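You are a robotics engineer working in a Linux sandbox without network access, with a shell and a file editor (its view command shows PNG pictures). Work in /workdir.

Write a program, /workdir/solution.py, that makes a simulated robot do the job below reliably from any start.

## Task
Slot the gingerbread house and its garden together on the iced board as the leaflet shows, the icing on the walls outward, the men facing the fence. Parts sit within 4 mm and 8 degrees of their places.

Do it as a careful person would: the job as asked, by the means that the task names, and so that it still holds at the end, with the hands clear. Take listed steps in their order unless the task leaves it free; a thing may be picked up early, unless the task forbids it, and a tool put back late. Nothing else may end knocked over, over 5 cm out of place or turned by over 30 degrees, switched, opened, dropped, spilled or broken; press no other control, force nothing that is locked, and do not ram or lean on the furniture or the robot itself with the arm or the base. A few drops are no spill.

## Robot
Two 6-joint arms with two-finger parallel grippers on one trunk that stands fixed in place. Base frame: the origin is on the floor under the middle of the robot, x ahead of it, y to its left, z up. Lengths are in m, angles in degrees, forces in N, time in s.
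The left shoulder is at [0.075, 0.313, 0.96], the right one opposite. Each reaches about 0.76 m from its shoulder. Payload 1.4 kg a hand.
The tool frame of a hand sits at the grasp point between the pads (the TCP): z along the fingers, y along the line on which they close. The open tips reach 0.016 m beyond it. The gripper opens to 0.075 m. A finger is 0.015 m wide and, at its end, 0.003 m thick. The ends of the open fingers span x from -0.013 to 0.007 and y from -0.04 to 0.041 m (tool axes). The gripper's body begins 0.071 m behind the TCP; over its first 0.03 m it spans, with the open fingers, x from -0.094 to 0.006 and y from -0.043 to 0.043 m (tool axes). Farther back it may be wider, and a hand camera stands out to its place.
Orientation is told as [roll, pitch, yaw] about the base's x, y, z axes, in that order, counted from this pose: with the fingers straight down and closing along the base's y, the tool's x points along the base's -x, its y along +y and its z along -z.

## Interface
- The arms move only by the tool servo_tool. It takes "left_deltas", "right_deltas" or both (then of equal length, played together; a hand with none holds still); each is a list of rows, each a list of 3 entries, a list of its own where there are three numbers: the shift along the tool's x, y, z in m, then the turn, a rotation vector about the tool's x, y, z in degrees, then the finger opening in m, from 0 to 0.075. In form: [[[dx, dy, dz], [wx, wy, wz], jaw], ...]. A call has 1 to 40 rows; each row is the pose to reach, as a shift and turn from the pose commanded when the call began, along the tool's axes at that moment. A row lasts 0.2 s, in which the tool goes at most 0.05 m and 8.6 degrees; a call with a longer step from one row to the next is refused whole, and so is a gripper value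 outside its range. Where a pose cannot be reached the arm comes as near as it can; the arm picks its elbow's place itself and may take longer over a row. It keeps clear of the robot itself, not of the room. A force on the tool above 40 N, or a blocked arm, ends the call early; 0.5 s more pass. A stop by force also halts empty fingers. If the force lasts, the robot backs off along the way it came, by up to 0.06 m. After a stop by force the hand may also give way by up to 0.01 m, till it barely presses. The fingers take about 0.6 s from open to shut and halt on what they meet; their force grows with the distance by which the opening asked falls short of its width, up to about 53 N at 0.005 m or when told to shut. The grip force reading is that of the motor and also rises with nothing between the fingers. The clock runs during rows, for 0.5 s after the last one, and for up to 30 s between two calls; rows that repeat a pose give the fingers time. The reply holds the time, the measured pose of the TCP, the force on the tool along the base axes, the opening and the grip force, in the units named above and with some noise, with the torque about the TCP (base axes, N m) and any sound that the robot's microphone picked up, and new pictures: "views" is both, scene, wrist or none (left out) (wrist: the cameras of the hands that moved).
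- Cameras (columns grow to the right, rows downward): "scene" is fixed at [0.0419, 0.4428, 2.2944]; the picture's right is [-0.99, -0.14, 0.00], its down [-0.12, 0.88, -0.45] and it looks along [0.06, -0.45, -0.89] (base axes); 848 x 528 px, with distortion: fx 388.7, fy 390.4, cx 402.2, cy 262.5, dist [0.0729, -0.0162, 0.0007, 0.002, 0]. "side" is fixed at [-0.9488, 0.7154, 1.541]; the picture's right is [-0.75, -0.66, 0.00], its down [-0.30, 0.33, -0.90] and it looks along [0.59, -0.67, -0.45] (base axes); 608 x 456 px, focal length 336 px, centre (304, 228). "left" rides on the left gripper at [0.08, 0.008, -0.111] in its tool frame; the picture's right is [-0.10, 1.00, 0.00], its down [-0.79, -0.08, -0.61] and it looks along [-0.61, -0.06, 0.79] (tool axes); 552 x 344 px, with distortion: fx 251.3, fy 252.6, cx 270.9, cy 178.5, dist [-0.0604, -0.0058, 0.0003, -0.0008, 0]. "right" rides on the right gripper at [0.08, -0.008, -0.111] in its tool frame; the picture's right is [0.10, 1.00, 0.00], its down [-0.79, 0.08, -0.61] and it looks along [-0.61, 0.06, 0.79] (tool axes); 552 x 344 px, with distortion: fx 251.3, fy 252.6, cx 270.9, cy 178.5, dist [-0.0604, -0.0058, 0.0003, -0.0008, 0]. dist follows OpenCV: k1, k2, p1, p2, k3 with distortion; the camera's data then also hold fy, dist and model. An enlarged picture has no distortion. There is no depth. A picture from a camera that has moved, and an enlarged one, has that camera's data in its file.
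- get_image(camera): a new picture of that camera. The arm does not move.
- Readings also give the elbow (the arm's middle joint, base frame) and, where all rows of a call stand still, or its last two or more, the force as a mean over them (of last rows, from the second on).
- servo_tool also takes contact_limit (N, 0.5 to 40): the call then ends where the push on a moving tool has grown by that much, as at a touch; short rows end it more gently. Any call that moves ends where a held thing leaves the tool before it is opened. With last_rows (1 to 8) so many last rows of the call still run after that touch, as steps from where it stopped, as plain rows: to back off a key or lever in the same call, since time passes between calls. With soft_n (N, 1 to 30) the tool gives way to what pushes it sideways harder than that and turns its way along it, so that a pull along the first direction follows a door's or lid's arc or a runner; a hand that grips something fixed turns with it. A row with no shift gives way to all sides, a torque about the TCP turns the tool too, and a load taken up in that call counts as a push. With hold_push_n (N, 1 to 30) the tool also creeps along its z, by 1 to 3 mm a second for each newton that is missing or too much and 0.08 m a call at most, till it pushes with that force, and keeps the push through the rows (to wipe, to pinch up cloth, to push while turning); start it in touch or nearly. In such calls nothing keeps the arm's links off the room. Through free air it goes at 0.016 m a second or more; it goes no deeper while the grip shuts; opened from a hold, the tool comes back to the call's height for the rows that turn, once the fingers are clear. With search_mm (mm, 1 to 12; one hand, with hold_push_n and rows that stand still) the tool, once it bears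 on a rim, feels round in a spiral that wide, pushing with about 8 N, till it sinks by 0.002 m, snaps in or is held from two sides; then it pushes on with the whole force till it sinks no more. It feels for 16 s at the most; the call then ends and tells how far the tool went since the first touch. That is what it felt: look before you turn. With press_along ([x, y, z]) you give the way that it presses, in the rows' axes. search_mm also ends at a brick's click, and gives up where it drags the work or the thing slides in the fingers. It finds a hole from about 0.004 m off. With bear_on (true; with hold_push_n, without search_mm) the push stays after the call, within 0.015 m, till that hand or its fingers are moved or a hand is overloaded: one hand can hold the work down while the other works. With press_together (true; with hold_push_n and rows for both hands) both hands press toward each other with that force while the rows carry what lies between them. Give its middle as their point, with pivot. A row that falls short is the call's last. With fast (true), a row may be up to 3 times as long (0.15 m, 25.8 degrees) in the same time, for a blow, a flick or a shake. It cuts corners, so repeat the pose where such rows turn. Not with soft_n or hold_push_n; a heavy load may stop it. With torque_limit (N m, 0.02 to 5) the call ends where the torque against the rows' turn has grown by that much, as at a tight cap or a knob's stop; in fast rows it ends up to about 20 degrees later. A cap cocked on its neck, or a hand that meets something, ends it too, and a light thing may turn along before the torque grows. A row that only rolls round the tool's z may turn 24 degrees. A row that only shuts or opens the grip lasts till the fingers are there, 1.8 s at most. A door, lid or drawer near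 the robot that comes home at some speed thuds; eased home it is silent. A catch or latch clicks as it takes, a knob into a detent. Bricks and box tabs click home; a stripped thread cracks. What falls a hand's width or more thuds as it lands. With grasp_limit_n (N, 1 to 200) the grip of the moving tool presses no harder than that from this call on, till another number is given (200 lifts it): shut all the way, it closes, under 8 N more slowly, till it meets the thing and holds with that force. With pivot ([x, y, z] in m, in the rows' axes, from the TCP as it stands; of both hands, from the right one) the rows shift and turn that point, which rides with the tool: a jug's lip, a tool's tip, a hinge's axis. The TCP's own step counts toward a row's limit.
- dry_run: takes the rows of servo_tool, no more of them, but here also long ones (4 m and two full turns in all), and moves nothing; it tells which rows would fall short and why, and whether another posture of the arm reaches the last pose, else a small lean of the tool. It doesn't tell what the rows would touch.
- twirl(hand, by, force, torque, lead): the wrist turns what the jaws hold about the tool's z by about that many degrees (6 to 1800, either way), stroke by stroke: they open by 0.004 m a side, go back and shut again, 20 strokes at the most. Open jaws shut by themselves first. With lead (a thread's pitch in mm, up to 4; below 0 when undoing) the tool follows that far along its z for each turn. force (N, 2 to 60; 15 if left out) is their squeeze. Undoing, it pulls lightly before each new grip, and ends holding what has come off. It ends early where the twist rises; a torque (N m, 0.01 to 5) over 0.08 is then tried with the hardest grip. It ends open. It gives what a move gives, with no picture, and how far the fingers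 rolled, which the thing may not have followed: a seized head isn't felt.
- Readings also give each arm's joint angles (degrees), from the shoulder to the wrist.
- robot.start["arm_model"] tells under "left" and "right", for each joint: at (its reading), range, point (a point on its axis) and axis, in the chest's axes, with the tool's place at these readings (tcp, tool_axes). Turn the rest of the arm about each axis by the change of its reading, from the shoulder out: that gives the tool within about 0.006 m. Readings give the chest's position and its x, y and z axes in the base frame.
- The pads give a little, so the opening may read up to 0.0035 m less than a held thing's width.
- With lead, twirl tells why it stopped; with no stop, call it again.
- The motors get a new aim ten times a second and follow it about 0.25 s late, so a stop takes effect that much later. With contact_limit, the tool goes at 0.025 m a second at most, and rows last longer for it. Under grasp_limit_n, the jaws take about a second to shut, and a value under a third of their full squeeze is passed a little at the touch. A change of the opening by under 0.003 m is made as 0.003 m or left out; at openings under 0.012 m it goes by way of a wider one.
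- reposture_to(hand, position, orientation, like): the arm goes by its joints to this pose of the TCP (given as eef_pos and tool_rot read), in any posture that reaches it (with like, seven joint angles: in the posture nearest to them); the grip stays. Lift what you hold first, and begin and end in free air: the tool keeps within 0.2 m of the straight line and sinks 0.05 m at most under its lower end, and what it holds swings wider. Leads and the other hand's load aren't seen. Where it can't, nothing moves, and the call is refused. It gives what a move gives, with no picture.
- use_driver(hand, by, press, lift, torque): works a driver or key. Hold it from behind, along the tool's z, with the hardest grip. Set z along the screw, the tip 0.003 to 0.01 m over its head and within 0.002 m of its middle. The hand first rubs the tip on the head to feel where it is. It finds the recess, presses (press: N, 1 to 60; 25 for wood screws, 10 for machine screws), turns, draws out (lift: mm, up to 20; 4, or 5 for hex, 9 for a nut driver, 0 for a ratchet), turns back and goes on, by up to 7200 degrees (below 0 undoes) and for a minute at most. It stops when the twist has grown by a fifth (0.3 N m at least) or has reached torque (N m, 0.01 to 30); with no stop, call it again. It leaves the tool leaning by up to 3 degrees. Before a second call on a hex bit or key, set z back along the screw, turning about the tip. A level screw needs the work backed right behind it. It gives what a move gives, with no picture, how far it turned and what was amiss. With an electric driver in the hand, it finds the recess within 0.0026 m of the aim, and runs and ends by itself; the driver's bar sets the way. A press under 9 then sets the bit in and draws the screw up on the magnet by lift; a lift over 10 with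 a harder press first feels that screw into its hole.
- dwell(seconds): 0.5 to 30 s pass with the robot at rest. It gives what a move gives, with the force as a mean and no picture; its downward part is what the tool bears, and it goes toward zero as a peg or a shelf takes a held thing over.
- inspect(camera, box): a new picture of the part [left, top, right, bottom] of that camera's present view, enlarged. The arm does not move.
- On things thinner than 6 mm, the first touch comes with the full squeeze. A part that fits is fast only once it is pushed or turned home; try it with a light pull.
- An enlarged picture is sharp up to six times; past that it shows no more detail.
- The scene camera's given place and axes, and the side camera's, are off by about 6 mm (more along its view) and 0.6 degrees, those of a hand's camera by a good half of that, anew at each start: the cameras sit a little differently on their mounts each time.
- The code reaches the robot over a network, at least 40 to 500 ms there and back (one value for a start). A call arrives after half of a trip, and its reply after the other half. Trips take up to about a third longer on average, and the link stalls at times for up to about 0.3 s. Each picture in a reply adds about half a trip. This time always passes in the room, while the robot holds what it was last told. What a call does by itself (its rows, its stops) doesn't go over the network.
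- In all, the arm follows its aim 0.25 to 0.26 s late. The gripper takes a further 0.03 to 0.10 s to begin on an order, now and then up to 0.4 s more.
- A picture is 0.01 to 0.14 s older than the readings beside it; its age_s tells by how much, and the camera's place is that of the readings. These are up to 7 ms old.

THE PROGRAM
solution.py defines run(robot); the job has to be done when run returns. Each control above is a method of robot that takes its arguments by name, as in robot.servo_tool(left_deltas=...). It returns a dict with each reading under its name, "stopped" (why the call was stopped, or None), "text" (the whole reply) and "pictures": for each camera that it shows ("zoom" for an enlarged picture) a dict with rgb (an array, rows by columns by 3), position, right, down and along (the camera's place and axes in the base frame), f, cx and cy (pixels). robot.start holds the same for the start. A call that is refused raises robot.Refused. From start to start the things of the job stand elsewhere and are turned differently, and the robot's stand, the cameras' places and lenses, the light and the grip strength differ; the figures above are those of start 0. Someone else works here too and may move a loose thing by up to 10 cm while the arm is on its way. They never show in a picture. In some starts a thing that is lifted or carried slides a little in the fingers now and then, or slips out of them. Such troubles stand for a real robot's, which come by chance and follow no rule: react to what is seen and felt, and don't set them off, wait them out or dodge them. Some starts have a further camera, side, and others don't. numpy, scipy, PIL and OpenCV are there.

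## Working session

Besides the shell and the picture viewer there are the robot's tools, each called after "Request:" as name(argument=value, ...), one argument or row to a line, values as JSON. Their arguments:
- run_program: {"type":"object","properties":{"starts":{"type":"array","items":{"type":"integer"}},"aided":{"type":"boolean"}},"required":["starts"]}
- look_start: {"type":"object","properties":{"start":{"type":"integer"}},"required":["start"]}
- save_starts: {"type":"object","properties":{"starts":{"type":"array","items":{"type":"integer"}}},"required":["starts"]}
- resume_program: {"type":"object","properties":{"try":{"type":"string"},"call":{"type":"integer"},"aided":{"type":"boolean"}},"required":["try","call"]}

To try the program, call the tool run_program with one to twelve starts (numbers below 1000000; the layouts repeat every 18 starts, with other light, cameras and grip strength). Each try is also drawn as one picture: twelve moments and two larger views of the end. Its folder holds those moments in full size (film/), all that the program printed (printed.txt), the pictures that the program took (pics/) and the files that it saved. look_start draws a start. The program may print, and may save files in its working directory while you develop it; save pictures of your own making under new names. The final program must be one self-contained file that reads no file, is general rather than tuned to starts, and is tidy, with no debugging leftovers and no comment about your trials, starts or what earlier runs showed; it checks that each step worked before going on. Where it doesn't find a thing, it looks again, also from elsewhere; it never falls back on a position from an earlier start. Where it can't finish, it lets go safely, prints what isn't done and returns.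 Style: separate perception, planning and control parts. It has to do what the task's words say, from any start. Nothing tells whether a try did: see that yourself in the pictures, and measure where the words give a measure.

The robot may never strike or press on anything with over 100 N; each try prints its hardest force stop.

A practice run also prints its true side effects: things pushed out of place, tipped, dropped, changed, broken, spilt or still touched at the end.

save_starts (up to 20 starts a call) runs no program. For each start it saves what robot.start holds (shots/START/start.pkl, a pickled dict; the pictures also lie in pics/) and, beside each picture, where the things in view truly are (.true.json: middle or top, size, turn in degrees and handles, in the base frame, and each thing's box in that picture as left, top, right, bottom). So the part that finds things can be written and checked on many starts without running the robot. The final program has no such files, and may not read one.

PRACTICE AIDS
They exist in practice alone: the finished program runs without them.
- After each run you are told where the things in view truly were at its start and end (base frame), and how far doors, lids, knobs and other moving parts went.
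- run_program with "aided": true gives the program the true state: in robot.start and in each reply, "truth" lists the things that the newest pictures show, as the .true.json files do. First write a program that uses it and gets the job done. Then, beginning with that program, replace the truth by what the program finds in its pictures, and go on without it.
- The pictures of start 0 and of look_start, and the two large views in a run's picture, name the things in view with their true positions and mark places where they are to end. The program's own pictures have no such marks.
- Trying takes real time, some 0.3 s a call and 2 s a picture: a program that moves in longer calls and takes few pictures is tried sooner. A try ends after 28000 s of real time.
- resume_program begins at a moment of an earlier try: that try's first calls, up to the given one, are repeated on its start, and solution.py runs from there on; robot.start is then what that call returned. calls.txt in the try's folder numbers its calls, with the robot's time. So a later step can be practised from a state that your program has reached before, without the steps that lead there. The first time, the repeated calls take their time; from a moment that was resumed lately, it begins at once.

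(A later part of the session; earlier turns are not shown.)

```bash
cd /workdir && cat src/c_perception.py
```

```text
# ======================================================================================
# Perception
# ======================================================================================

def rising(value, low, high):
    return np.clip((value - low) / (high - low), 0, 1)


def colour_share(rgb, colour):
    """How much (0 to 1) white-balanced pixels look like a colour of the kit."""
    red, green, blue = (np.log(rgb[..., k] + 6) for k in range(3))
    warm, yellow = red - green, green - blue
    if colour == GINGER:
        return rising(warm, 0.3, 0.46) * rising(yellow, 0.15, 0.35)
    if colour == RED:
        return rising(warm, 0.5, 0.8) * rising(-yellow, -0.35, -0.15)
    if colour == GREEN:
        return rising(-warm, 0.05, 0.3) * rising(yellow, 0.0, 0.2)
    if colour == WOOD:
        return rising(-warm, -0.3, -0.2) * rising(yellow, 0.1, 0.2)
    if colour == BLACK:
        return rising(-green, -np.log(110), -np.log(70)) * rising(-np.abs(red - blue), -0.5, -0.25)
    if colour == CANDY:
        return rising(-yellow, -0.24, -0.12) * rising(red, np.log(60), np.log(90)) * rising(warm, -0.2, -0.1)
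    return rising(-np.abs(red - blue), -0.32, -0.18) * rising(green, np.log(80), np.log(120))


class Picture:
    """One image with its lens. `camera` is a frame with x to the right, y down and z along the view."""

    def __init__(self, data, camera, balance=(1.0, 1.0, 1.0)):
        self.camera = camera
        self.rgb = np.asarray(data["rgb"], np.float32) * np.asarray(balance, np.float32)
        self.height, self.width = self.rgb.shape[:2]
        self.focal = np.array([data["f"], data.get("fy", data["f"])])
        self.centre = np.array([data["cx"], data["cy"]])
        self.dist = np.array(data.get("dist", np.zeros(5)))
        self.blocked = np.zeros((self.height, self.width), np.uint8)
        self._shares = {}

    @staticmethod
    def reported_pose(data):
        T = np.eye(4)
        T[:3, :3] = Rotation.from_matrix(np.array([data["right"], data["down"], data["along"]]).T).as_matrix()
        T[:3, 3] = data["position"]
        return T

    def pixels(self, local):
        """Pixels of points given in the camera's frame; far outside the picture if they are not in front."""
        flat = local[..., :2] / np.maximum(local[..., 2:], 1e-3)
        x, y = flat[..., 0], flat[..., 1]
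        k1, k2, p1, p2, k3 = self.dist
        r = np.minimum(x * x + y * y, 2.5)
        gain = 1 + r * (k1 + r * (k2 + r * k3))
        bent = np.stack([x * gain + 2 * p1 * x * y + p2 * (r + 2 * x * x),
                         y * gain + 2 * p2 * x * y + p1 * (r + 2 * y * y)], -1)
        return np.where((r < 2.5)[..., None], self.centre + self.focal * bent, -1e4)

    def project(self, points):
        return self.pixels(apply(inverse(self.camera.world), points))

    def shows(self, pixels, border=3):
        inside = ((pixels > border) & (pixels < np.array([self.width, self.height]) - border)).all(-1)
        columns, rows = np.moveaxis(np.where(inside[..., None], pixels, 0).astype(int), -1, 0)
        return inside & (self.blocked[rows, columns] == 0)

    def hides(self, points, scene):
        return hidden(self.camera.world[:3, 3], points, [body for body in scene if not self.camera.hangs_on(body)])

    def block(self, hand, opening):
        """Leave out what the gripper's body hides and, if their opening is given, what the fingers hide."""
        self.blocked[:] = 0
        front = FINGER_FRONT * MM
        outlines = [[(front, y * MM, z * MM) for y, z in ((-66, -59), (66, -59), (66, -100), (-66, -100))]]
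        for side, shape in FINGERS.items() if opening is not None else ():
            face, pad = (prism.starts for prism in shape.prisms)
            outlines += [[(front, y + side * opening / 2, z) for y, z in face],
                         [(x, side * opening / 2, z) for x, z in pad]]
        for outline in outlines:
            ring = np.array(outline)
            dense = np.linspace(ring, np.roll(ring, -1, 0), 6, axis=1).reshape(-1, 3)
            pixels = self.project(apply(hand.world, dense))
            cv2.fillPoly(self.blocked, [pixels[pixels[:, 0] > -1e4].astype(np.int32)], 1)
        width = 2 * int(self.focal[0] / 110) + 1
        self.blocked = cv2.dilate(self.blocked, np.ones((width, width), np.uint8))

    def sample(self, image, pixels):
        """Values of an image of this picture's size at a two-dimensional array of pixels."""
        return cv2.remap(image, (pixels - 0.5).astype(np.float32), None, cv2.INTER_LINEAR,
                         borderMode=cv2.BORDER_REPLICATE)

    def share(self, colour, blur=0.0):
        if (colour, blur) not in self._shares:
            image = colour_share(self.rgb, colour).astype(np.float32) if blur == 0 else \
                cv2.GaussianBlur(self.share(colour), (0, 0), blur)
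            self._shares[colour, blur] = image
        return self._shares[colour, blur]


class Contour:
    """The points of a body's edges that a picture should show, and the picture's edges found beside them."""

    def __init__(self, picture, body, scene, spacing=4.0):
        self.picture, self.body = picture, body
        shape = body.shape
        to_camera = inverse(picture.camera.world) @ body.world
        eye = inverse(to_camera)[:3, 3]
        view = unit(eye - shape.points)
        facing = np.c_[(view * shape.first).sum(1), (view * shape.second).sum(1)]
        slab = np.isin(shape.colours, (WHITE, WOOD))
        outline = (facing[:, 0] > 0) != (facing[:, 1] > 0)
        crease = (facing > 0.12).all(1) & ((shape.first * shape.second).sum(1) < 0.8) & (shape.colours != CANDY)
        wanted = np.where(slab, (shape.first[:, 2] > 0.9) & (outline | shape.in_hole), outline | crease)

        local = apply(to_camera, shape.points)
        pixels = picture.pixels(local)
        tangent = (picture.pixels(local + shape.along @ to_camera[:3, :3].T * 1e-4) - pixels) / 1e-4
        scale = np.linalg.norm(tangent, axis=1)
        wanted &= picture.shows(pixels) & (shape.to_corner * scale > np.where(shape.pitch < 2 * shape.to_corner, 1.5, 0.5))
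        walked = np.cumsum(shape.pitch * scale * wanted / np.where(slab & ~shape.in_hole, 3, 1)) // spacing
        index = np.flatnonzero(wanted & (np.diff(walked, prepend=-1) > 0))

        outward = unit(shape.first[index] + shape.second[index])
        lifted = apply(body.world, shape.points[index] + outward * 0.3 * MM)
        index = index[~picture.hides(lifted, scene)]

        self.points, self.colours = shape.points[index], shape.colours[index]
        self.slab, self.crease = slab[index], (crease & ~slab)[index]
        self.in_hole = shape.in_hole[index]
        self.normals = unit(tangent[index][:, ::-1] * [1, -1])
        outward = np.where(self.slab[:, None], shape.second[index], shape.first[index] + shape.second[index])
        beside = picture.pixels(local[index] + outward @ to_camera[:3, :3].T * 1e-4) - pixels[index]
        self.normals *= np.where((beside * self.normals).sum(1) < 0, -1, 1)[:, None]
        self.found = pixels[index]
        self.strength = np.zeros(len(index))

    def pixels(self):
        return self.picture.project(apply(self.body.world, self.points))

    def misfit(self):
        """Pixels by which each found edge lies outside its point."""
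        return ((self.found - self.pixels()) * self.normals).sum(1)

    def match(self, reach):
        """Look along each point's normal, up to `reach` pixels, for the edge that looks like it."""
        if not len(self.points):
            return
        picture, pixels = self.picture, self.pixels()
        offsets = np.arange(-reach - 3, reach + 3.1, 0.5)
        line = pixels[:, None] + self.normals[:, None] * offsets[:, None]
        side = self.normals[:, None, ::-1] * [1, -1]
        profile = sum(picture.sample(picture.rgb, line + side * k) for k in (-1, 0, 1)) / 3
        change = (profile[:, 4:-8] + profile[:, 5:-7] - profile[:, 7:-5] - profile[:, 8:-4]) / 2
        inner, outer = profile[:, 2:-10], profile[:, 10:-2]
        offsets = offsets[6:-6]
        size = np.where(self.slab[:, None], np.maximum(change.mean(2), 0), np.linalg.norm(change, axis=2) / 1.7)
        likeness = np.zeros_like(size)
        for colour in np.unique(self.colours):
            rows = self.colours == colour
            inside, outside = colour_share(inner[rows], colour), colour_share(outer[rows], colour)
            likeness[rows] = np.where(self.slab[rows, None], 0.4 + 0.6 * inside,
                                      np.where(self.crease[rows, None], 0.6 * inside * outside,
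                                               inside * (1 - 0.6 * outside)))
        level = np.maximum(inner, outer).mean(2) + 25
        score = likeness * np.tanh(size / level / 0.2) * np.exp(-0.5 * (offsets / reach) ** 2)
        peak = np.zeros(size.shape, bool)
        peak[:, 1:-1] = (size[:, 1:-1] > size[:, :-2]) & (size[:, 1:-1] >= size[:, 2:]) & (size[:, 1:-1] > 3)
        score = np.where(peak & picture.shows(line[:, 6:-6], 1), score, 0)
        rows, best = np.arange(len(score)), np.clip(score.argmax(1), 1, len(offsets) - 2)
        before, at, after = (size[rows, best + k] for k in (-1, 0, 1))
        fine = np.clip(0.5 * (before - after) / np.minimum(before - 2 * at + after, -1e-6), -0.5, 0.5)
        self.found = pixels + self.normals * (offsets[best] + 0.5 * fine)[:, None]
        self.strength = rising(score[rows, best], 0.04, 0.4)

    def hits(self, tolerance=1.2):
        """For each point of the outline, whether it has an edge of the right look within `tolerance` pixels."""
        return ((self.strength > 0.1) & (np.abs(self.misfit()) < tolerance))[~self.crease]


def hidden(eye, points, scene):
    """Whether some body of the scene lies between the eye and each point."""
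    covered = np.zeros(len(points), bool)
    for body in scene if len(points) else ():
        back = inverse(body.world)
        local_eye, local = apply(back, eye), apply(back, points)
        for prism in body.shape.prisms:
            covered |= prism.hides(local_eye, local)
    return covered


class Fit:
    """Move frames, each within its spread, till the edges of bodies lie on the edges in pictures.

    `free` maps each frame that may move to its six standard deviations, in its own axes.
    """

    def __init__(self, pictures, bodies, free, scene, reaches=(8, 5, 3, 2), expected=None):
        self.free = list(free)
        self.expected = {node: node.local for node in free} | (expected or {})
        self.stiffness = np.concatenate([np.maximum(free[node], 1e-7) ** -2.0 for node in self.free])
        for number, reach in enumerate(reaches):
            if number % 2 == 0:
                self.contours = [Contour(picture, body, scene) for picture in pictures for body in bodies]
            for contour in self.contours:
                contour.match(reach)
            for _ in range(3):
                self._step(reach / 4)

    def _step(self, tolerance):
        strain = np.concatenate([gap(self.expected[node], node.local) for node in self.free])
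        matrix, vector = np.diag(self.stiffness), -self.stiffness * strain
        for contour in self.contours:
            if len(contour.points):
                misfit, slopes = contour.misfit(), self._slopes(contour)
                weights = contour.strength / (1 + (misfit / tolerance) ** 2) ** 2 / (2 * tolerance) ** 2
                matrix += slopes.T @ (slopes * weights[:, None])
                vector += slopes.T @ (weights * misfit)
        self.covariance = np.linalg.inv(matrix)
        for node, step in zip(self.free, (self.covariance @ vector).reshape(-1, 6)):
            node.local = node.local @ from_step(step)

    def _slopes(self, contour):
        """Pixels that each point moves along its normal for a unit step of each free frame."""
        camera = contour.picture.camera
        points = apply(contour.body.world, contour.points)
        local = apply(inverse(camera.world), points)
        pull = contour.normals * contour.picture.focal / local[:, 2:]
        pull = np.c_[pull, -(pull * local[:, :2]).sum(1) / local[:, 2]] @ camera.world[:3, :3].T
        slopes = np.zeros((len(points), 6 * len(self.free)))
        for k, node in enumerate(self.free):
            sign = int(contour.body.hangs_on(node)) - int(camera.hangs_on(node))
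            if sign:
                T = node.world
                slopes[:, 6 * k:6 * k + 6] = sign * np.c_[pull @ T[:3, :3],
                                                          np.cross(points - T[:3, 3], pull) @ T[:3, :3]]
        return slopes

    def quality(self, bodies):
        """The share of the bodies' outline points that lie on an edge; less where there are only few."""
        hits = [contour.hits() for contour in self.contours if contour.body in bodies]
        return sum(hit.sum() for hit in hits) / (sum(map(len, hits)) + 2 * len(bodies) + 3)


def steps_to_poses(steps):
    T = np.zeros((len(steps), 4, 4))
    T[:, :3, :3], T[:, :3, 3], T[:, 3, 3] = Rotation.from_rotvec(steps[:, 3:]).as_matrix(), steps[:, :3], 1
    return T


class Search:
    """Rough places of a frame that carries bodies, found by trying many poses on blurred colour maps."""

    def __init__(self, picture, root, bodies, scene, count=160):
        self.picture, self.root = picture, root
        eye = picture.camera.world[:3, 3]
        rows = []
        for body in bodies:
            shape, T = body.shape, body.world
            view = unit(apply(inverse(T), eye) - shape.points)
            slab = np.isin(shape.colours, (WHITE, WOOD))
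            outline = (dot(view, shape.first) > 0) != (dot(view, shape.second) > 0)
            index = np.flatnonzero(np.where(slab, shape.first[:, 2] > 0.9, outline))[::3]
            across = unit(np.cross(shape.along[index], view[index]))
            across *= np.sign(dot(across, shape.first[index] + shape.second[index]))[:, None]
            outward = np.where(slab[index, None], shape.second[index], across) @ T[:3, :3].T
            points = apply(T, shape.points[index])
            free = ~picture.hides(points + outward * 0.5 * MM, scene)
            rows.append(np.c_[points, outward, shape.colours[index]][free])
        rows = np.vstack(rows)
        rows = rows[np.linspace(0, len(rows) - 1, min(count, len(rows))).astype(int)]
        back = inverse(root.world)
        self.points, self.outward = apply(back, rows[:, :3]), rows[:, 3:6] @ back[:3, :3].T
        self.colours = rows[:, 6].astype(int)
        self.metres_per_pixel = np.linalg.norm(rows[:, :3] - eye, axis=1).mean() / picture.focal[0] if len(rows) else 1

    def score(self, to_camera, size):
        """For each pose of the root in the camera's frame, the mean step in colour across the outline."""
        picture, total = self.picture, 0
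        blur = round(size / self.metres_per_pixel * 1.4) / 2
        to_camera = to_camera.astype(np.float32)
        for colour in np.unique(self.colours):
            rows = self.colours == colour
            pair = np.vstack([self.points[rows] + k * size * self.outward[rows] for k in (-1, 1)]).astype(np.float32)
            pixels = picture.pixels(pair @ to_camera[:, :3, :3].transpose(0, 2, 1) + to_camera[:, None, :3, 3])
            inside, outside = np.split(picture.sample(picture.share(colour, blur), pixels), 2, axis=1)
            total = total + ((inside - outside) * np.logical_and(*np.split(picture.shows(pixels), 2, axis=1))).sum(1)
        return total / max(len(self.points), 1)

    def scan(self, reach, turns, size, keep):
        """The best few distinct poses of the root within `reach` of where it is, turned about z by `turns`."""
        offsets = np.arange(-reach, reach + 1e-6, size)
        x, y = (grid.ravel() for grid in np.meshgrid(offsets, offsets))
        steps = [np.c_[x, y, np.zeros((len(x), 3)), np.full(len(x), turn)] for turn in turns]
        seen = inverse(self.picture.camera.world) @ self.root.world
        scores = np.concatenate([self.score(seen @ steps_to_poses(step), size) for step in steps])
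        steps, best = np.vstack(steps), []
        while len(best) < keep and scores.max() > 0:
            best.append(steps[scores.argmax()])
            off = steps - best[-1]
            scores[(np.hypot(off[:, 0], off[:, 1]) < 3.1 * size) & (np.abs(wrap(off[:, 5])) < 25 * DEG)] = 0
        return [self.root.local @ T for T in steps_to_poses(np.reshape(best, (-1, 6)))]

    def refine(self, free, sizes):
        """Move the frames in `free`, each within its spread, to the best score nearby. Returns that score."""
        nodes, scale = list(free), np.concatenate(list(free.values()))
        camera, random = self.picture.camera, np.random.default_rng(0)
        mean, cloud = np.zeros(len(scale)), np.eye(len(scale))
        for size in np.repeat(sizes, 3):
            trials = np.vstack([mean, mean + random.standard_normal((300, len(cloud))) @ cloud])
            root, eye = self.root.world, camera.world
            for node, steps in zip(nodes, np.split(trials * scale, len(nodes), axis=1)):
                change = node.world @ steps_to_poses(steps) @ inverse(node.world)
                root = change @ root if self.root.hangs_on(node) else root
                eye = change @ eye if camera.hangs_on(node) else eye
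            scores = self.score(np.linalg.inv(eye) @ root, size) - 0.002 * dot(trials, trials)
            elite = trials[np.argsort(-scores)[:25]]
            cloud = (elite - (0.6 * elite.mean(0) + 0.4 * mean)) * 1.1 / np.sqrt(len(elite))
            mean = elite.mean(0)
        for node, step in zip(nodes, np.split(mean * scale, len(nodes))):
            node.local = node.local @ from_step(step)
        return float(scores.max())
```

```bash
cd /workdir && cat src/d_world.py
```

```text
class Estimator:
    """Kalman filter over the arms' joint offsets, the table's height, and the places of the board and the racks."""

    ARM_NOISE = spread(1.3, 0.25)

    def __init__(self, arms, slabs):
        self.arms, self.slabs = arms, slabs
        self.rows = {arm: slice(1 + 6 * k, 7 + 6 * k) for k, arm in enumerate(arms)}
        self.rows.update({slab: slice(13 + 3 * k, 16 + 3 * k) for k, slab in enumerate(slabs)})
        self.state = np.r_[TABLE_HEIGHT, np.zeros(12 + 3 * len(slabs))]
        self.covariance = np.diag(np.r_[0.015, np.full(12, 3 * DEG), np.zeros(3 * len(slabs))] ** 2)

    @property
    def table(self):
        return self.state[0]

    def _slab_pose(self, state, slab):
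        x, y, yaw = state[self.rows[slab]]
        return pose(x, y, state[0] + slab.height, yaw)

    def _expect(self, state, arm, slab):
        """The tool's pose in the slab's frame, and its slopes by the state."""
        poses = [inverse(self._slab_pose(trial, slab)) @ tool_pose(arm.side, arm.links + trial[self.rows[arm]])
                 for trial in np.vstack([state, state + 1e-5 * np.eye(len(state))])]
        return poses[0], np.array([gap(poses[0], T) for T in poses[1:]]).T / 1e-5

    def doubt(self, arm, slab):
        """Six standard deviations of the tool's pose relative to the slab."""
        slopes = self._expect(self.state, arm, slab)[1]
        return np.sqrt(np.diag(slopes @ self.covariance @ slopes.T) + self.ARM_NOISE ** 2)

    def loosen(self, slab, shift, turn):
        """The slab is about where its body is now, but may have moved by so much more."""
        rows = self.rows[slab]
        self.state[rows] = *slab.local[:2, 3], yaw_of(slab.local)
        self.covariance[rows, rows] += np.diag([shift, shift, turn]) ** 2

    def update(self, arm, slab, covariance):
        """Take in the tool's pose relative to the slab, as a picture has just shown it."""
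        seen = inverse(slab.world) @ arm.tool.world
        noise = covariance + np.diag(self.ARM_NOISE ** 2)
        state = self.state
        for number in range(4):
            expected, slopes = self._expect(state, arm, slab)
            surprise = gap(expected, seen) + slopes @ (state - self.state)
            weight = np.linalg.inv(slopes @ self.covariance @ slopes.T + noise)
            if number == 0 and surprise @ weight @ surprise > 22:
                self.loosen(slab, 0.03, 0.2)
                state = self.state
                continue
            gain = self.covariance @ slopes.T @ weight
            state = self.state + gain @ surprise
        self.state, self.covariance = state, self.covariance - gain @ slopes @ self.covariance
        for each in self.slabs:
            each.local = self._slab_pose(state, each)
        for each in self.arms:
            each.offsets = state[self.rows[each]]
            each.reckon()
        arm.correct(slab.world @ seen)


class World:
    """What the robot knows of the things on the table."""

    def __init__(self, arms):
        self.arms = arms
        self.board = Slab("board", BOARD, 24, BOARD_HANDLES)
        self.racks = {hand: Slab(hand + " rack", RACKS[hand], 17, np.multiply(RACK_HANDLES, [side, 1, 1, 1]))
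                      for hand, side in SIDES.items()}
        self.slabs = [self.board, *self.racks.values()]
        self.parts = kit_parts()
        for part in self.parts:
            if part.slotted:
                part.parent, part.local = self.racks[part.hand], part.home
        self.estimator = Estimator(list(arms.values()), self.slabs)
        self.front, self.back, self.unseen = 0.3, 0.62, 0.15

    @property
    def table(self):
        return self.estimator.table

    def note_extent(self):
        """All things are found: the table is free between the fronts and the backs of the slabs, and a bit beyond."""
        for slab in self.slabs:
            slab.lay_at = slab.world
        along = np.concatenate([apply(slab.world, slab.shape.sparse)[:, 0] for slab in self.slabs])
        self.front = min(apply(rack.world, rack.shape.sparse)[:, 0].min() for rack in self.racks.values())
        self.back, self.unseen = along.max() + 0.07, 0

    def scene(self):
        return [body for body in self.slabs + self.parts if body.found] + [arm.tool for arm in self.arms.values()]

    def group(self, slab):
        """The slab and the parts that stand in it."""
        return [slab, *(part for part in self.parts if part.parent is slab and part.slotted)]

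    def support(self, point):
        """The slab under a point, or None."""
        return next((slab for slab in self.slabs if slab.found and slab.covers(point)), None)

    def floor(self, point):
        slab = self.support(point)
        return self.table + (slab.height if slab else 0)


class Eyes:
    """Takes pictures with the hands' cameras and brings the world up to date with them."""

    def __init__(self, robot, world):
        self.robot, self.world = robot, world
        self.balance = {arm: np.ones(3) for arm in world.arms.values()}
        self.latest = {}

    def picture(self, arm):
        reply = self.robot.get_image(camera=arm.name)
        self.latest[arm] = self._develop(arm, reply["pictures"][arm.name])
        return self.latest[arm]

    def enlarged(self, arm, points):
        """An enlarged picture of the part of the view that holds the points."""
        whole = self.latest[arm]
        size, pixels = np.array([whole.width, whole.height]), whole.project(points)
        pixels = np.clip(pixels, 0, size)
        half = size * np.clip(((np.ptp(pixels, axis=0) + 30) / size).max(), 0.22, 0.6) / 2
        centre = np.clip((pixels.min(0) + pixels.max(0)) / 2, half, size - half)
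        reply = self.robot.inspect(camera=arm.name, box=[int(v) for v in (*(centre - half), *(centre + half))])
        return self._develop(arm, reply["pictures"]["zoom"])

    def _develop(self, arm, data):
        picture = Picture(data, arm.camera, self.balance[arm])
        picture.block(arm.tool, arm.opening)
        return picture

    def calibrate(self, arm):
        """Find how the camera sits on the hand from the open fingers in the first picture."""
        picture = self.latest[arm] = Picture(self.robot.start["pictures"][arm.name], arm.camera)
        fingers = [Body("finger", FINGERS[side], pose(y=side * arm.opening / 2), arm.tool) for side in (-1, 1)]
        free = {arm.camera: spread(np.array([2.2, 2.2, 5]), 0.2)}
        picture.block(arm.tool, None)
        Search(picture, arm.tool, fingers, fingers).refine(free, [3 * MM, 1.5 * MM])
        Fit([picture], fingers, free, fingers, (5, 3, 2, 2), {arm.camera: CAMERA_MOUNTS[arm.name]})
        picture.block(arm.tool, arm.opening)

    def balance_on_board(self, arm):
        """Take the board's icing in the latest picture for white."""
        picture, grid = self.latest[arm], box_points((-0.1, -0.07, 0), (0.1, 0.07, 0), 0.01)
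        pixels = picture.project(apply(self.world.board.world, grid))
        white = np.median(picture.sample(picture.rgb, pixels[picture.shows(pixels)][None])[0], axis=0)
        self.balance[arm] = self.balance[arm] * white.mean() / white

    def _fit_slab(self, arm, slab, pictures, free, sizes):
        """Fit a slab and what stands in it, after a rough search at these sizes. Returns its quality and the fit."""
        bodies = self.world.group(slab)
        scene = list({*self.world.scene(), *bodies})
        expected = {node: node.local for node in free}
        if sizes:
            Search(pictures[0], slab, bodies, scene, 240).refine(free, np.array(sizes) * MM)
        fit = Fit(pictures, bodies, free, scene, expected=expected)
        return fit.quality(bodies), fit

    def _accept(self, arm, slab, fit):
        self.world.estimator.update(arm, slab, fit.covariance[:6, :6])
        for body in self.world.group(slab):
            body.found = True

    def track(self, arm, slab):
        """Find a slab in the latest picture, near where it was. Returns whether it is there."""
        doubt = self.world.estimator.doubt(arm, slab)
        trials = []
        for factor, sizes in ((2, ()), (2, (6, 3)), (4, (12, 6, 3))):
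            quality, fit = self._fit_slab(arm, slab, [self.latest[arm]], {arm.tool: factor * doubt}, sizes)
            trials.append((quality, fit, arm.tool.local))
            arm.reckon()
            if quality > 0.76:
                break
        quality, fit, tool = max(trials, key=lambda trial: trial[0])
        if quality > 0.62:
            arm.tool.local = tool
            self._accept(arm, slab, fit)
        return quality > 0.62

    def find(self, arm, slab, reach, turn):
        """Search the latest picture for a slab, so far from where it is thought to be and turned by so much."""
        picture, before, bodies = self.latest[arm], slab.local, self.world.group(slab)
        turns = np.arange(-turn, turn + 1e-6, 12 * DEG)
        trials = []
        for start in Search(picture, slab, bodies, bodies).scan(reach, turns, 15 * MM, 4):
            slab.local = start
            quality, fit = self._fit_slab(arm, slab, [picture], {arm.tool: spread(20, 4)}, (12, 6, 3))
            trials.append((quality, fit, arm.tool.local, start))
            arm.reckon()
        quality, fit, tool, start = max(trials, key=lambda trial: trial[0], default=(0, None, None, None))
        slab.local = before
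        if quality > 0.62:
            slab.local, arm.tool.local = start, tool
            self.world.estimator.loosen(slab, 0.1, 0.5)
            self._accept(arm, slab, fit)
        return quality > 0.62

    def locate(self, arm, slab):
        """Take a picture and find a slab in it, also if it has been moved."""
        self.picture(arm)
        return self.track(arm, slab) or self.find(arm, slab, 0.135, 36 * DEG)

    def fit_loose(self, pictures, part, sizes):
        """Fit a part that lies on something, perhaps aslant. Returns the quality of the fit."""
        scene = list({*self.world.scene(), part})
        free = {part: spread(np.array([8, 8, 5]), np.array([4, 4, 8]))}
        if part.shape is RIDGE_STICK:
            free[part][3] = 0
        Search(pictures[0], part, [part], scene).refine(free, np.array(sizes) * MM)
        fit = Fit(pictures, [part], free, scene)
        return fit.quality([part])

    def _lay_flat(self, part, T):
        part.parent = None
        part.local = pose(*T[:2, 3], self.world.floor(T[:3, 3]) - part.shape.box[0, 2], yaw_of(T))

    def find_loose(self, arm, part, centre, reach):
        """Search the latest picture for a roof or for the ridge stick. Returns whether it is there."""
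        picture, before = self.latest[arm], (part.parent, part.local)
        others = [other.world[:3, 3] for other in self.world.scene() if other is not part and other.shape is part.shape]
        self._lay_flat(part, pose(*centre))
        trials = []
        for start in Search(picture, part, [part], [part]).scan(reach, np.arange(0, 180, 10) * DEG, 7 * MM, 4):
            for turn in (0, 180) if part.shape is ROOF else (0,):
                self._lay_flat(part, start @ placed(0, 0, 0, turn))
                quality = self.fit_loose([picture], part, (6, 3))
                if all(np.linalg.norm(part.world[:3, 3] - other) > 0.04 for other in others):
                    trials.append((quality, part.local))
        quality, best = max(trials, key=lambda trial: trial[0], default=(0, None))
        if quality < 0.55:
            part.parent, part.local = before
            return False
        part.local, part.found = best, True
        part.hang_on(self.world.support(best[:3, 3]))
        return True

    def refit(self, arm, part, spreads, enlarge=True):
        """Refine the pose of a part that is not held, in the latest picture. Returns the quality of the fit."""
        pictures, scene, expected = [self.latest[arm]], self.world.scene(), {part: part.local}
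        fit = Fit(pictures, [part], {part: spreads}, scene)
        if enlarge:
            pictures.append(self.enlarged(arm, apply(part.world, part.shape.sparse)))
            fit = Fit(pictures, [part], {part: spreads}, scene, (6, 4, 3, 2), expected)
        return fit.quality([part])

    def align(self, arm, watcher, part, slab):
        """Find a slab and how the held part sits in the fingers, from its own hand and from the other one."""
        viewers = [each for each in (watcher, arm) if each is not None and self.locate(each, slab)]
        if arm not in viewers:
            return False
        pictures, scene, before = [self.latest[each] for each in viewers], self.world.scene(), arm.hold.local
        slide = 5 if len(viewers) == 2 else 0.3
        slip = spread(np.array([slide, 0.7, slide]), np.array([0.8, slide, 0.8]))
        trials = []
        for sizes in ((), (6, 3))[:len(viewers)]:
            arm.hold.local = before
            if sizes:
                Search(pictures[0], arm.hold, [part], scene).refine({arm.hold: 2 * slip}, np.array(sizes) * MM)
            fit = Fit(pictures, [part], {arm.hold: slip}, scene, expected={arm.hold: before})
            trials.append((fit.quality([part]), arm.hold.local))
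            if trials[-1][0] > 0.75:
                break
        arm.hold.local = max(trials, key=lambda trial: trial[0])[1]
        free = {each.tool: spread(2, 0.5) for each in viewers} | {arm.hold: slip}
        fit = Fit(pictures, [part, *self.world.group(slab)], free, scene, (3, 2), {arm.hold: before})
        for each in viewers:
            each.correct(each.tool.local)
        return fit.quality([part]) > 0.4
```

```bash
cd /workdir && cat src/e_planning.py
```

```text
# ======================================================================================
# Planning
# ======================================================================================

TRAVEL_ROOM = 0.025
BERTHS = {GRIPPER: 0.04, TRUNK.shape: 0.012}
# The arms reach every slot of a rack at this x or nearer, and of the board when it lies about like this.
RACK_X, RIGHT_RACK_Y = 0.5, -0.33
BOARD_X, BOARD_Y, BOARD_YAW = 0.35, -0.05, -72 * DEG


class Planner:
    """Chooses grips, viewpoints and routes that the arms can reach and that keep clear of everything."""

    def __init__(self, world):
        self.world = world
        self.hands = [arm.tool for arm in world.arms.values()]

    def room(self, points, skip=(), more=()):
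        """How far each point is from the nearest thing, the table or the back of the work area; 4 cm at most."""
        world, flat = self.world, points.reshape(-1, 3)
        height = flat[:, 2] - world.table
        room = np.minimum(height - world.unseen, world.back + height / 4 - flat[:, 0]).clip(max=0.04)
        for body in [*world.scene(), TRUNK, *more]:
            if body not in skip:
                local, (low, high) = apply(inverse(body.world), flat), body.shape.box
                outside, berth = np.maximum(low - local, local - high), BERTHS.get(body.shape, 0)
                near = np.flatnonzero((outside < room[:, None] + berth).all(1))
                if len(near):
                    distance = outside[near].max(1) if isinstance(body, Slab) else body.shape.distance(local[near])
                    room[near] = np.minimum(room[near], distance - berth)
        return room.reshape(points.shape[:-1])

    def _clear(self, T, opening, lift, skip):
        """The least room that a hand has at a pose and on its way from there along `lift`."""
        poses = shifted(np.array([T] * 3), np.outer([0, 0.4, 1], lift))
        return self.room(apply(poses, gripper_points(opening)), skip + self.hands).min()

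    @staticmethod
    def reach_down(part):
        """How high above its grip the hand is clear of a part that it is about to take."""
        return part.shape.box[1, 2] - part.kind.grips[0, 2, 3] + 0.022

    def choose_grip(self, arm, part, goals):
        """The best grip for taking the part and putting it at one of the goals: (score, grip, goal, opening)."""
        kind, grips = part.kind, part.kind.grips
        picks = part.world @ grips
        pick_lift = UP * self.reach_down(part)
        pick_margin = np.minimum(arm.margin(arm.solve(picks)), arm.margin(arm.solve(shifted(picks, pick_lift))) + 3)
        places = goals[:, None] @ grips
        rise = goals[0, :3, 2] * kind.rise
        place_margin = np.minimum(arm.margin(arm.solve(places)), arm.margin(arm.solve(shifted(places, rise))))
        margin = np.minimum(pick_margin, place_margin)
        lean = np.arccos(np.minimum(-grips[:, 2, 2], 1)) / DEG
        travel = np.abs(arm.solve(places) - arm.solve(picks)).sum(-1)
        off_centre = np.abs(grips[:, 0, 3] - grips[0, 0, 3])
        upright = goals[:, None, :3, 2] @ goals[0, :3, 2]
        score = np.minimum(margin, 16) - 0.12 * lean - 80 * off_centre - 0.5 * travel + 30 * (upright - 1)
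        openings, best = {}, None
        for goal, grip in zip(*np.unravel_index(np.argsort(-score, axis=None), score.shape)):
            if margin[goal, grip] < 2 or (best and score[goal, grip] < best[0]):
                continue
            if grip not in openings:
                clear = (width for width in kind.width + np.array([0.024, 0.016, 0.01])
                         if all(self._clear(picks[grip], each, pick_lift, [part]) > kind.room
                                for each in (kind.width, width)))
                openings[grip] = next(clear, None)
            if openings[grip]:
                room = self._clear(places[goal, grip], kind.width + RELEASE, rise, [part]) - kind.room
                value = score[goal, grip] - 1200 * max(0.005 - room, 0)
                if room > 0 and (not best or value > best[0]):
                    best = value, grips[grip], goals[goal], openings[grip]
        return best

    @staticmethod
    def nearest_goal(arm, part, slab, place):
        """Of the ways in which a held part may sit in a place on a slab, the one that the arm reaches best."""
        goals = place @ part.kind.turns
        tools = slab.world @ goals @ inverse(arm.hold.local @ part.local)
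        return goals[np.argmax(np.minimum(arm.margin(arm.solve(tools)), 16) - 10 * tools[:, 2, 2])]

    def choose_lean(self, arm, part, slab, tool):
        """The lean at which a biscuit best enters a slot of the slab, one edge of its foot first; 0 for others."""
        kind, hand = part.kind, self.hand_points(arm)
        if kind.entry != SLOT_DEPTH * MM or kind.width != THICK * MM:
            return 0.0
        skip = [part, slab, *self.hands]

        def ease(lean):
            T = tool(kind.entry, lean=1.4 * lean)
            return min(arm.margin(arm.solve(T)), 1e3 * self.room(apply(T, hand), skip).min())
        return max((-8 * DEG, 8 * DEG), key=ease)

    def working_place(self, slab):
        """The way to a place at which the arms reach all of a slab, or None if they do so where it lies."""
        world, (x, y, z), yaw = self.world, slab.world[:3, 3], yaw_of(slab.world)
        if slab is not world.board:
            aside = max(RIGHT_RACK_Y, slab.lay_at[1, 3] - 0.035) if slab is world.racks["right"] else y
            return None if x < RACK_X + 0.025 and y < aside + 0.025 else [pose(min(x, RACK_X), min(y, aside), z, yaw)]
        racks = list(world.racks.values())
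        middles = np.linspace(*(rack.world[:3, 3] for rack in racks), 200)
        middles[:, 0], middles[:, 2] = max(BOARD_X, world.front + 0.01), z
        free = np.min([rack.shape.distance(apply(inverse(rack.world), middles)) for rack in racks], axis=0)
        middle = middles[np.argmax(np.minimum(free, 0.178) - 0.05 * np.abs(middles[:, 1] - BOARD_Y))]
        if -0.015 < x - middle[0] < 0.025 and abs(y - middle[1]) < 0.025 and abs(wrap(yaw - BOARD_YAW)) < 4 * DEG:
            return None
        return [pose(*middle, turn) for turn in (yaw, BOARD_YAW)]

    @staticmethod
    def stages(slab, way):
        """Poses of a slab, a short step apart, from where it lies through the poses of a way."""
        poses = [slab.world]
        for goal in way:
            start = poses[-1]
            shift, turn = goal[:3, 3] - start[:3, 3], wrap(yaw_of(goal) - yaw_of(start))
            count = 1 + int(max(np.linalg.norm(shift) / 0.015, abs(turn) / (8 * DEG)))
            poses += [pose(*(start[:3, 3] + shift * k / count), yaw_of(start) + turn * k / count)
                      for k in range(1, count + 1)]
        return np.array(poses)

    def in_the_way(self, slab, stages):
        """The loose things that sliding a slab would push, drag or set rolling."""
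        things = []
        for part in self.world.parts:
            if part.found and not part.slotted and not self.at_home(part):
                rides = part.shape is ROOF and part.parent is slab and part.world[2, 2] > np.cos(4 * DEG)
                local = apply(np.linalg.inv(stages), apply(part.world, part.shape.sparse))[..., :2]
                outside = np.maximum(slab.shape.box[0, :2] - local, local - slab.shape.box[1, :2]).max(-1)
                if outside.min() < 0.015 and not rides:
                    things.append(part)
        return things

    def at_home(self, part):
        home = self.world.racks[part.hand].world @ part.home @ part.kind.turns
        return min(np.abs(gap(T, part.world) / spread(8, 10)).max() for T in home) < 1

    def choose_handle(self, slab, stages):
        """An arm, its grip on a slab, the width and opening for it, and how many of the stages it can reach."""
        options = []
        for x, y, width, tips in slab.handles:
            opening = width + (0.005 if tips < 0 else 0.02)
            if tips > 0 and self.room(apply(slab.world, np.array([[x, y, tips]])), [slab])[0] > 0:
                continue
            for heading in (0, np.pi):
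                for lean in np.arange(-45, 46, 7.5) * DEG:
                    grip = pose(x, y, 0, heading) @ pose(pitch=lean) @ FINGERS_DOWN
                    grip[2, 3] = tips - apply(grip, gripper_points(opening))[:, 2].min()
                    for arm in self.world.arms.values():
                        poses = stages @ grip
                        margins = np.minimum(*(arm.margin(arm.solve(shifted(poses, UP * up))) for up in (0, 0.05)))
                        count = int(np.cumprod(margins > 6).sum())
                        if count > min(3, len(stages) - 1):
                            off_centre = np.linalg.norm([x, y] - slab.shape.box[:, :2].mean(0))
                            score = (100 * count / len(stages) + min(margins[:count].min(), 20) - 0.15 * abs(lean) / DEG
                                     - 60 * off_centre + 100 * width)
                            options.append((score, arm, grip, width, opening, count))
        for _, arm, grip, width, opening, count in sorted(options, key=lambda option: -option[0]):
            riders = [body for body in self.world.scene() if body.hangs_on(slab)]
            if self._clear(stages[0] @ grip, opening, UP * 0.05, [slab]) > 0.002 and all(
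                    self._clear(T @ grip, opening, UP * 0.05, riders) > 0.004 for T in stages[:count:3]):
                return arm, grip, width, opening, count
        raise Setback(f"no hand gets a hold on the {slab.name}")

    def choose_showing(self, arm):
        """Joint angles at which the held part hangs clear over the front of the board and faces the other hand."""
        x, y, z = self.world.board.world[:3, 3] + [-0.05, 0.07 * arm.side, 0]
        poses = np.array([pose(x, y, z + up, -arm.side * turn * DEG, -lean * DEG) @ FINGERS_DOWN
                          for up in (0.12, 0.15, 0.18, 0.21) for lean in (10, 25, 40) for turn in (0, 25)])
        room = self.room(apply(poses, self.hand_points(arm)), [arm.load, *self.hands]).min(1)
        return arm.solve(poses[np.argmax(np.minimum(arm.margin(arm.solve(poses)), 12) + 600 * room)])

    def choose_view(self, arm, lens, points, distance, along=UP, used=(), avoid=(), backdrop=None):
        """Joint angles from which the camera sees most of the points, from about this distance, from a new side,
        as nearly as may be along a line, and with enough of a slab as a backdrop."""
        random, count, centre = np.random.default_rng(len(used)), 8000, points.mean(0)
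        angles = random.uniform([-25, -60, -180], [25, 25, 180], (count, 3))
        poses = np.array([FINGERS_DOWN] * count)
        poses[:, :3, :3] = Rotation.from_euler("xyz", angles, degrees=True).as_matrix() @ FINGERS_DOWN[:3, :3]
        rays = unit(random.uniform([-0.6, -0.5, 1], [0.6, 0, 1], (count, 3))) * distance
        aims = apply(arm.camera.local, rays * random.uniform(0.8, 1.2, (count, 1)))
        poses[:, :3, 3] = centre - (poses[:, :3, :3] @ aims[..., None])[..., 0]
        other = next(each for each in self.world.arms.values() if each is not arm)
        poses = poses[(arm.margin(arm.solve(poses)) > 7) & (arm.side * (poses[:, 1, 3] - other.tool.world[1, 3]) > 0.07)]
        hand, skip = self.hand_points(arm), [arm.tool, arm.load]
        poses = poses[self.room(apply(poses, hand[::12]), skip, avoid).min(1, initial=1) > TRAVEL_ROOM]
        joints, cameras = arm.solve(poses), poses @ arm.camera.local
        sight = unit(centre - cameras[:, :3, 3])

        def shown(targets):
            return lens.shows(lens.pixels(apply(np.linalg.inv(cameras), targets)), 15)
        seen = shown(points)
        score = 0.5 * np.abs(sight @ along) - 0.03 * np.abs(joints - arm.joints).sum(1) - (sight[:, 2] > -0.4)
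        if backdrop is not None:
            score += 0.7 * rising(shown(apply(backdrop.world, backdrop.shape.sparse)).mean(1), 0.1, 0.6)
        for earlier in used:
            score -= 0.5 * rising(sight @ unit(centre - earlier), np.cos(25 * DEG), 1)
        blockers = [body for body in self.world.scene()
                    if body not in (arm.tool, other.load) and not isinstance(body, Slab)]
        order = np.argsort(-score - seen.mean(1))[:300]
        score = [score[k] + (seen[k] & ~hidden(cameras[k, :3, 3], points, blockers)).mean() for k in order]
        for k in order[np.argsort(score)[::-1]]:
            if self.room(apply(poses[k], hand), skip, avoid).min() > TRAVEL_ROOM:
                return joints[k]
        raise Setback("there is no place to look from")

    @staticmethod
    def hand_points(arm):
        """Points over the gripper and over what it holds, in the tool's frame."""
        points = gripper_points(max(arm.jaw, arm.opening))[::2]
        if arm.load is None:
            return points
        return np.vstack([points, apply(arm.hold.local @ arm.load.local, arm.load.shape.sparse)])

    def route(self, arm, goal):
        """Joint angles, a set for each row, that lead to the goal over everything in the way."""
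        ends, points = np.array([arm.joints, goal]), self.hand_points(arm)
        skip = [arm.load, arm.tool]
        poses = tool_pose(arm.side, ends)
        at_ends = apply(poses, points)
        room_at_ends = self.room(at_ends, skip)
        inward = unit((ARM_BASE * [1, arm.side, 1] - poses[:, :3, 3]) * [1, 1, 0])
        detours = [(0, 0, 0), (4, 0, 0), (3, 5, 0), (9, 0, 0), (6, 0, 5), (12, 0, 3), (10, 0, 9)]
        best = -np.inf, None, False
        for pair in sorted(((a, b) for a in detours for b in detours), key=np.sum):
            up, back, near = np.array(pair).T[..., None] / 100
            over = arm.within_range(joint_angles(arm.side, shifted(poses, up * UP - back * poses[:, :3, 2] + near * inward)))
            path = self._rows(arm, [ends[0], *over, ends[1]])
            along = apply(tool_pose(arm.side, np.vstack([path, (path[1:] + path[:-1]) / 2])), points)
            room = self.room(along, skip)
            wanted = (room_at_ends[:, None] + 0.3 * np.linalg.norm(along - at_ends[:, None], axis=-1)).min(0)
            slack = (room - np.minimum(wanted, TRAVEL_ROOM)).min()
            if slack > best[0]:
                best = slack, path, room.min() > min(room_at_ends.min(), 0.004) - 0.002
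            if slack > -0.002:
                break
        if not best[2]:
            raise Setback("there is no clear way")
        return best[1]

    @staticmethod
    def _rows(arm, corners):
        rows = []
        for start, end in zip(corners, corners[1:]):
            poses = tool_pose(arm.side, np.linspace(start, end, 9))
            steps = np.array([gap(A, B) for A, B in zip(poses, poses[1:])])
            count = 8 * max(np.linalg.norm(steps[:, :3], axis=1).max() / 0.03,
                            np.linalg.norm(steps[:, 3:], axis=1).max() / (6.5 * DEG))
            rows += list(np.linspace(start, end, int(count + 0.95) + 1)[1:])
        return np.array(rows + [corners[-1]])
```

```bash
cd /workdir && cat src/f_control.py
```

```text
# ======================================================================================
# Control
# ======================================================================================

FRICTION = np.array([0.38, 0.79, 0.9, 0.74, 0.65, 0.68]) * DEG
SAG = np.array([0, 0.11, 0.14, 0.04, 0, 0]) * DEG
BACKLASH = np.array([0.16, 0.07, 0.03, 0.08, 0.1, 0.1]) * DEG
STIFFNESS = np.array([80, 80, 80, 10, 10, 10])
GRIP_FORCE, SLAB_GRIP_FORCE = 25, 50


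def friction(joints):
    """By how much each joint trails its command; the shoulder and the wrist do more so as they bear more."""
    upper_arm, hand = np.sin(joints[1]), np.sin(joints[1:4].sum())
    return FRICTION + np.array([0, 0.83 * upper_arm + 0.18 * hand, 0, 0.4 * hand, 0, 0]) * DEG


class Arm:
    """One arm. Goals are true poses of the tool; joint offsets, backlash and friction are allowed for here."""

    def __init__(self, robot, name):
        self.robot, self.name, self.side = robot, name, SIDES[name]
        self.tool = Body(name + " hand", GRIPPER)
        self.camera = Body("camera", None, CAMERA_MOUNTS[name], self.tool)
        self.hold = Body("hold", None, None, self.tool)
        self.offsets, self.residual = np.zeros(6), np.eye(4)
        self.play = np.zeros(6)
        self.lag = np.zeros((2, 6))
        self.motors = joint_angles(self.side, self._reported(robot.start))
        self.command, self.jaw, self.squeeze = None, WIDE_OPEN, GRIP_FORCE
        self.load = self.way_out = None
        self.read(robot.start)

    @property
    def links(self):
        return self.motors - self.play

    @property
    def joints(self):
        return self.links + self.offsets

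    def _reported(self, reply):
        roll, pitch, yaw = np.array(reply[self.name + "_tool_rot"]) * DEG
        return pose(*reply[self.name + "_eef_pos"], yaw, pitch, roll) @ FINGERS_DOWN

    def _turn_motors(self, motors):
        self.play = np.clip(self.play + motors - self.motors, -BACKLASH, BACKLASH)
        self.motors = motors

    def read(self, reply):
        self._turn_motors(joint_angles(self.side, self._reported(reply)))
        self.opening = reply[self.name + "_grip_width"]
        self.reckon()

    def reckon(self):
        """Set the tool's pose from the joints and from what the last picture showed."""
        self.tool.local = tool_pose(self.side, self.joints) @ self.residual

    def correct(self, T):
        """A picture shows that the tool is at this pose."""
        self.residual = inverse(tool_pose(self.side, self.joints)) @ T
        self.reckon()

    def solve(self, T):
        """Joint angles for one pose of the tool or for an array of them."""
        return joint_angles(self.side, T @ inverse(self.residual))

    def margin(self, joints):
        return np.minimum(joint_margin(joints - self.offsets), joint_margin(joints) + 3)

    def within_range(self, joints):
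        return np.clip(joints, *(JOINT_RANGE + [3 * DEG, -3 * DEG] + self.offsets[:, None]).T)

    def give(self, point, direction):
        """Metres by which a point that rides on the tool gives way to a newton along a direction."""
        T = self.tool.world
        torques = jacobian(self.side, self.joints).T @ np.r_[direction @ T[:3, :3],
                                                            np.cross(point - T[:3, 3], direction) @ T[:3, :3]]
        return float(torques @ (torques / STIFFNESS))

    def _take_command(self):
        """Rows count from the commanded pose, so make that known: command the pose at which the arm is."""
        self.command = self.motors - SAG
        T = tool_pose(self.side, self.command)
        angles = Rotation.from_matrix((T @ FINGERS_DOWN)[:3, :3]).as_euler("xyz", degrees=True)
        try:
            self.read(self.robot.reposture_to(hand=self.name, position=T[:3, 3].tolist(), orientation=angles.tolist()))
        except self.robot.Refused:
            pass

    def _send(self, commands):
        """Play joint commands, a row each, or more rows where a step is too long for one."""
        if self.command is None:
            self._take_command()
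        rows = [self.command]
        for command in np.clip(commands, *(JOINT_RANGE + [0.5 * DEG, -0.5 * DEG]).T):
            step = gap(*tool_pose(self.side, np.array([rows[-1], command])))
            count = 1 + int(max(np.linalg.norm(step[:3]) / 0.044, np.linalg.norm(step[3:]) / (7.6 * DEG)))
            rows += list(np.linspace(rows[-1], command, count + 1)[1:])
        for first in range(1, len(rows), 40):
            origin, *poses = tool_pose(self.side, np.array(rows[first - 1:first + 40]))
            deltas = [[step[:3].tolist(), (step[3:] / DEG).tolist(), self.jaw]
                      for step in (gap(origin, T) for T in poses)]
            reply = self.robot.servo_tool(**{self.name + "_deltas": deltas}, views="none", grasp_limit_n=self.squeeze)
            if reply["stopped"] or "short" in reply["text"]:
                self.command = None
                self.read(reply)
                raise Setback(f"the {self.name} arm stopped ({reply['stopped'] or 'it fell short'})")
        self.command = rows[-1]
        return reply

    def follow(self, path):
        """Pass through joint angles, a row each. Returns the way (-1 to 1) in which each joint turned last."""
        way, last, motors, commands = np.zeros(6), self.joints, [], []
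        for joints in path:
            way = np.clip(way + (joints - last) / (0.1 * DEG), -1, 1)
            motors.append(joints - self.offsets + BACKLASH * way + self.play * (1 - np.abs(way)))
            band = friction(joints) + (self.lag[1] - self.lag[0]) / 2
            commands.append(motors[-1] - SAG + self.lag.mean(0) + way * band)
            last = joints
        reply = self._send(commands + commands[-1:])
        for passed in motors[:-2]:
            self._turn_motors(passed)
        self.read(reply)
        return way

    def line(self, *goals, pace=0.012):
        """Go straight from goal to goal, `pace` metres in a row."""
        poses = [self.tool.world]
        for goal in goals:
            start = poses[-1]
            step = gap(start, goal)
            count = 1 + int(max(np.linalg.norm(step[:3]), np.linalg.norm(step[3:]) * 0.12) / pace)
            poses += [start @ from_step(step * k / count) for k in range(1, count + 1)]
        return self.follow(self.within_range(self.solve(np.array(poses[1:]))))

    def settle(self, goal, points, tolerance, tries=2):
        """In free air, bring points that ride on the tool to their places at `goal`, learning the joints' lag."""
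        for _ in range(tries):
            if np.linalg.norm(apply(goal, points) - apply(self.tool.world, points), axis=1).max() < tolerance:
                break
            way = self.line(goal)
            short = np.clip(self.solve(goal) - self.joints, -0.4 * DEG, 0.4 * DEG)
            self.lag = np.clip(self.lag + 0.25 * short * (way == [[-1], [1]]), -0.4 * DEG, 0.4 * DEG)

    def drag(self, poses):
        """Take something that slides on the table through poses of the tool, pulling harder where it trails."""
        pull, limit = np.zeros(3), np.array([18, 18, 2.5])
        for number, T in enumerate([*poses, *[poses[-1]] * 5]):
            goal = self.solve(T)
            slopes = (np.kron(np.eye(2), T[:3, :3]) @ jacobian(self.side, goal))[[0, 1, 5]]
            self.follow(np.linspace(self.joints, goal, 5)[1:] + pull @ slopes / STIFFNESS)
            behind = slopes @ (goal - self.joints)
            if (np.abs(behind) > [0.06, 0.06, 30 * DEG]).any():
                raise Setback("it does not slide")
            if number >= len(poses) - 1 and (np.abs(behind) < [0.005, 0.005, 2 * DEG]).all():
                break
            pull = np.clip(pull + 0.9 * np.linalg.solve(slopes / STIFFNESS @ slopes.T, behind), -limit, limit)

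    def pinch(self, width, squeeze=GRIP_FORCE):
        self.set_jaw(0, squeeze)
        if not self.grips(width):
            raise Setback(f"the fingers shut to {self.opening / MM:.0f} mm instead of {width / MM:.0f}")

    def grips(self, width):
        return -0.0045 < self.opening - width < 0.002

    def back_out(self):
        """Leave a tight place by the way that was kept for it."""
        if self.way_out is not None:
            way_out, self.way_out = self.way_out, None
            self.line(way_out, pace=0.007)

    def set_jaw(self, opening, squeeze=GRIP_FORCE):
        """Stand still, pushing on nothing, and open or shut the fingers."""
        self.read(self._send([self.motors - SAG]))
        self.jaw, self.squeeze = float(min(opening, WIDE_OPEN)), squeeze
        for _ in range(4):
            before = self.opening
            self.read(self._send([self.command]))
            if abs(self.opening - opening) < 0.002 or abs(self.opening - before) < 0.0005:
                break


class Seating:
    """Works a held part down into its place. Heights and shifts are in the axes of that place."""

    PRESS = 1.5

    def __init__(self, arm, part, slab, goal):
        self.arm, self.part, self.slab, self.goal = arm, part, slab, goal
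        self.lean = 0.0

    @property
    def held(self):
        return self.arm.hold.local @ self.part.local

    def tool(self, height, x=0.0, y=0.0, lean=0.0):
        return self.slab.world @ self.goal @ pose(x, y, height, roll=lean) @ inverse(self.held)

    def start(self, height):
        """The tool's pose with the part over its opening; if it leans, with its low edge over the slot's middle."""
        return self.tool(height, 0, 0.0025 * np.sign(self.lean), self.lean)

    def height(self):
        return gap(self.slab.world @ self.goal, self.part.world)[2]

    def hover(self, height):
        low, high = self.part.shape.box
        corners = apply(self.held, box_points(low, [*high[:2], low[2]], 1))
        self.arm.line(self.start(height), pace=0.008)
        self.arm.settle(self.start(height), corners, 0.003)

    def work_home(self):
        """Press the part down lightly; where it sticks, rub it round, harder and harder. Returns if it is home."""
        arm, entry = self.arm, self.part.kind.entry
        give = [arm.give(self.part.world[:3, 3], axis) for axis in (self.slab.world @ self.goal)[:3, :3].T]
        press = self.PRESS * give[2]
        if self.lean:
            toward, low = -np.sign(self.lean) * give[1], entry - press - 0.002
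            arm.line(self.start(entry - press), self.tool(low, 0, 1.2 * toward, self.lean), pace=0.003)
            for force in (0.8, 1.5):
                if self.height() > entry - 0.003:
                    arm.line(*(self.tool(low, way * force * give[0], toward, self.lean) for way in (1, -1, 0)),
                             pace=0.005)
            if self.height() > entry - 0.003:
                return False
            arm.line(self.tool(self.height() - press, 0, 0.3 * toward), self.tool(-0.001), pace=0.004)
        force = 0
        while self.height() > (0.005 if force else 0.003) and force < 2.2:
            before = self.height()
            low = max((before - 0.002 if force else before - 0.012) - press, -0.001 if before > 0.005 else -press)
            ring = [self.tool(low, force * give[0] * np.cos(angle), force * give[1] * np.sin(angle))
                    for angle in np.arange(9) * np.pi / 4 if force]
            arm.line(self.tool(low), *ring, self.tool(low), pace=0.004)
            force = 0 if self.height() < before - 0.003 else force + 0.7
        return self.height() <= 0.005
```

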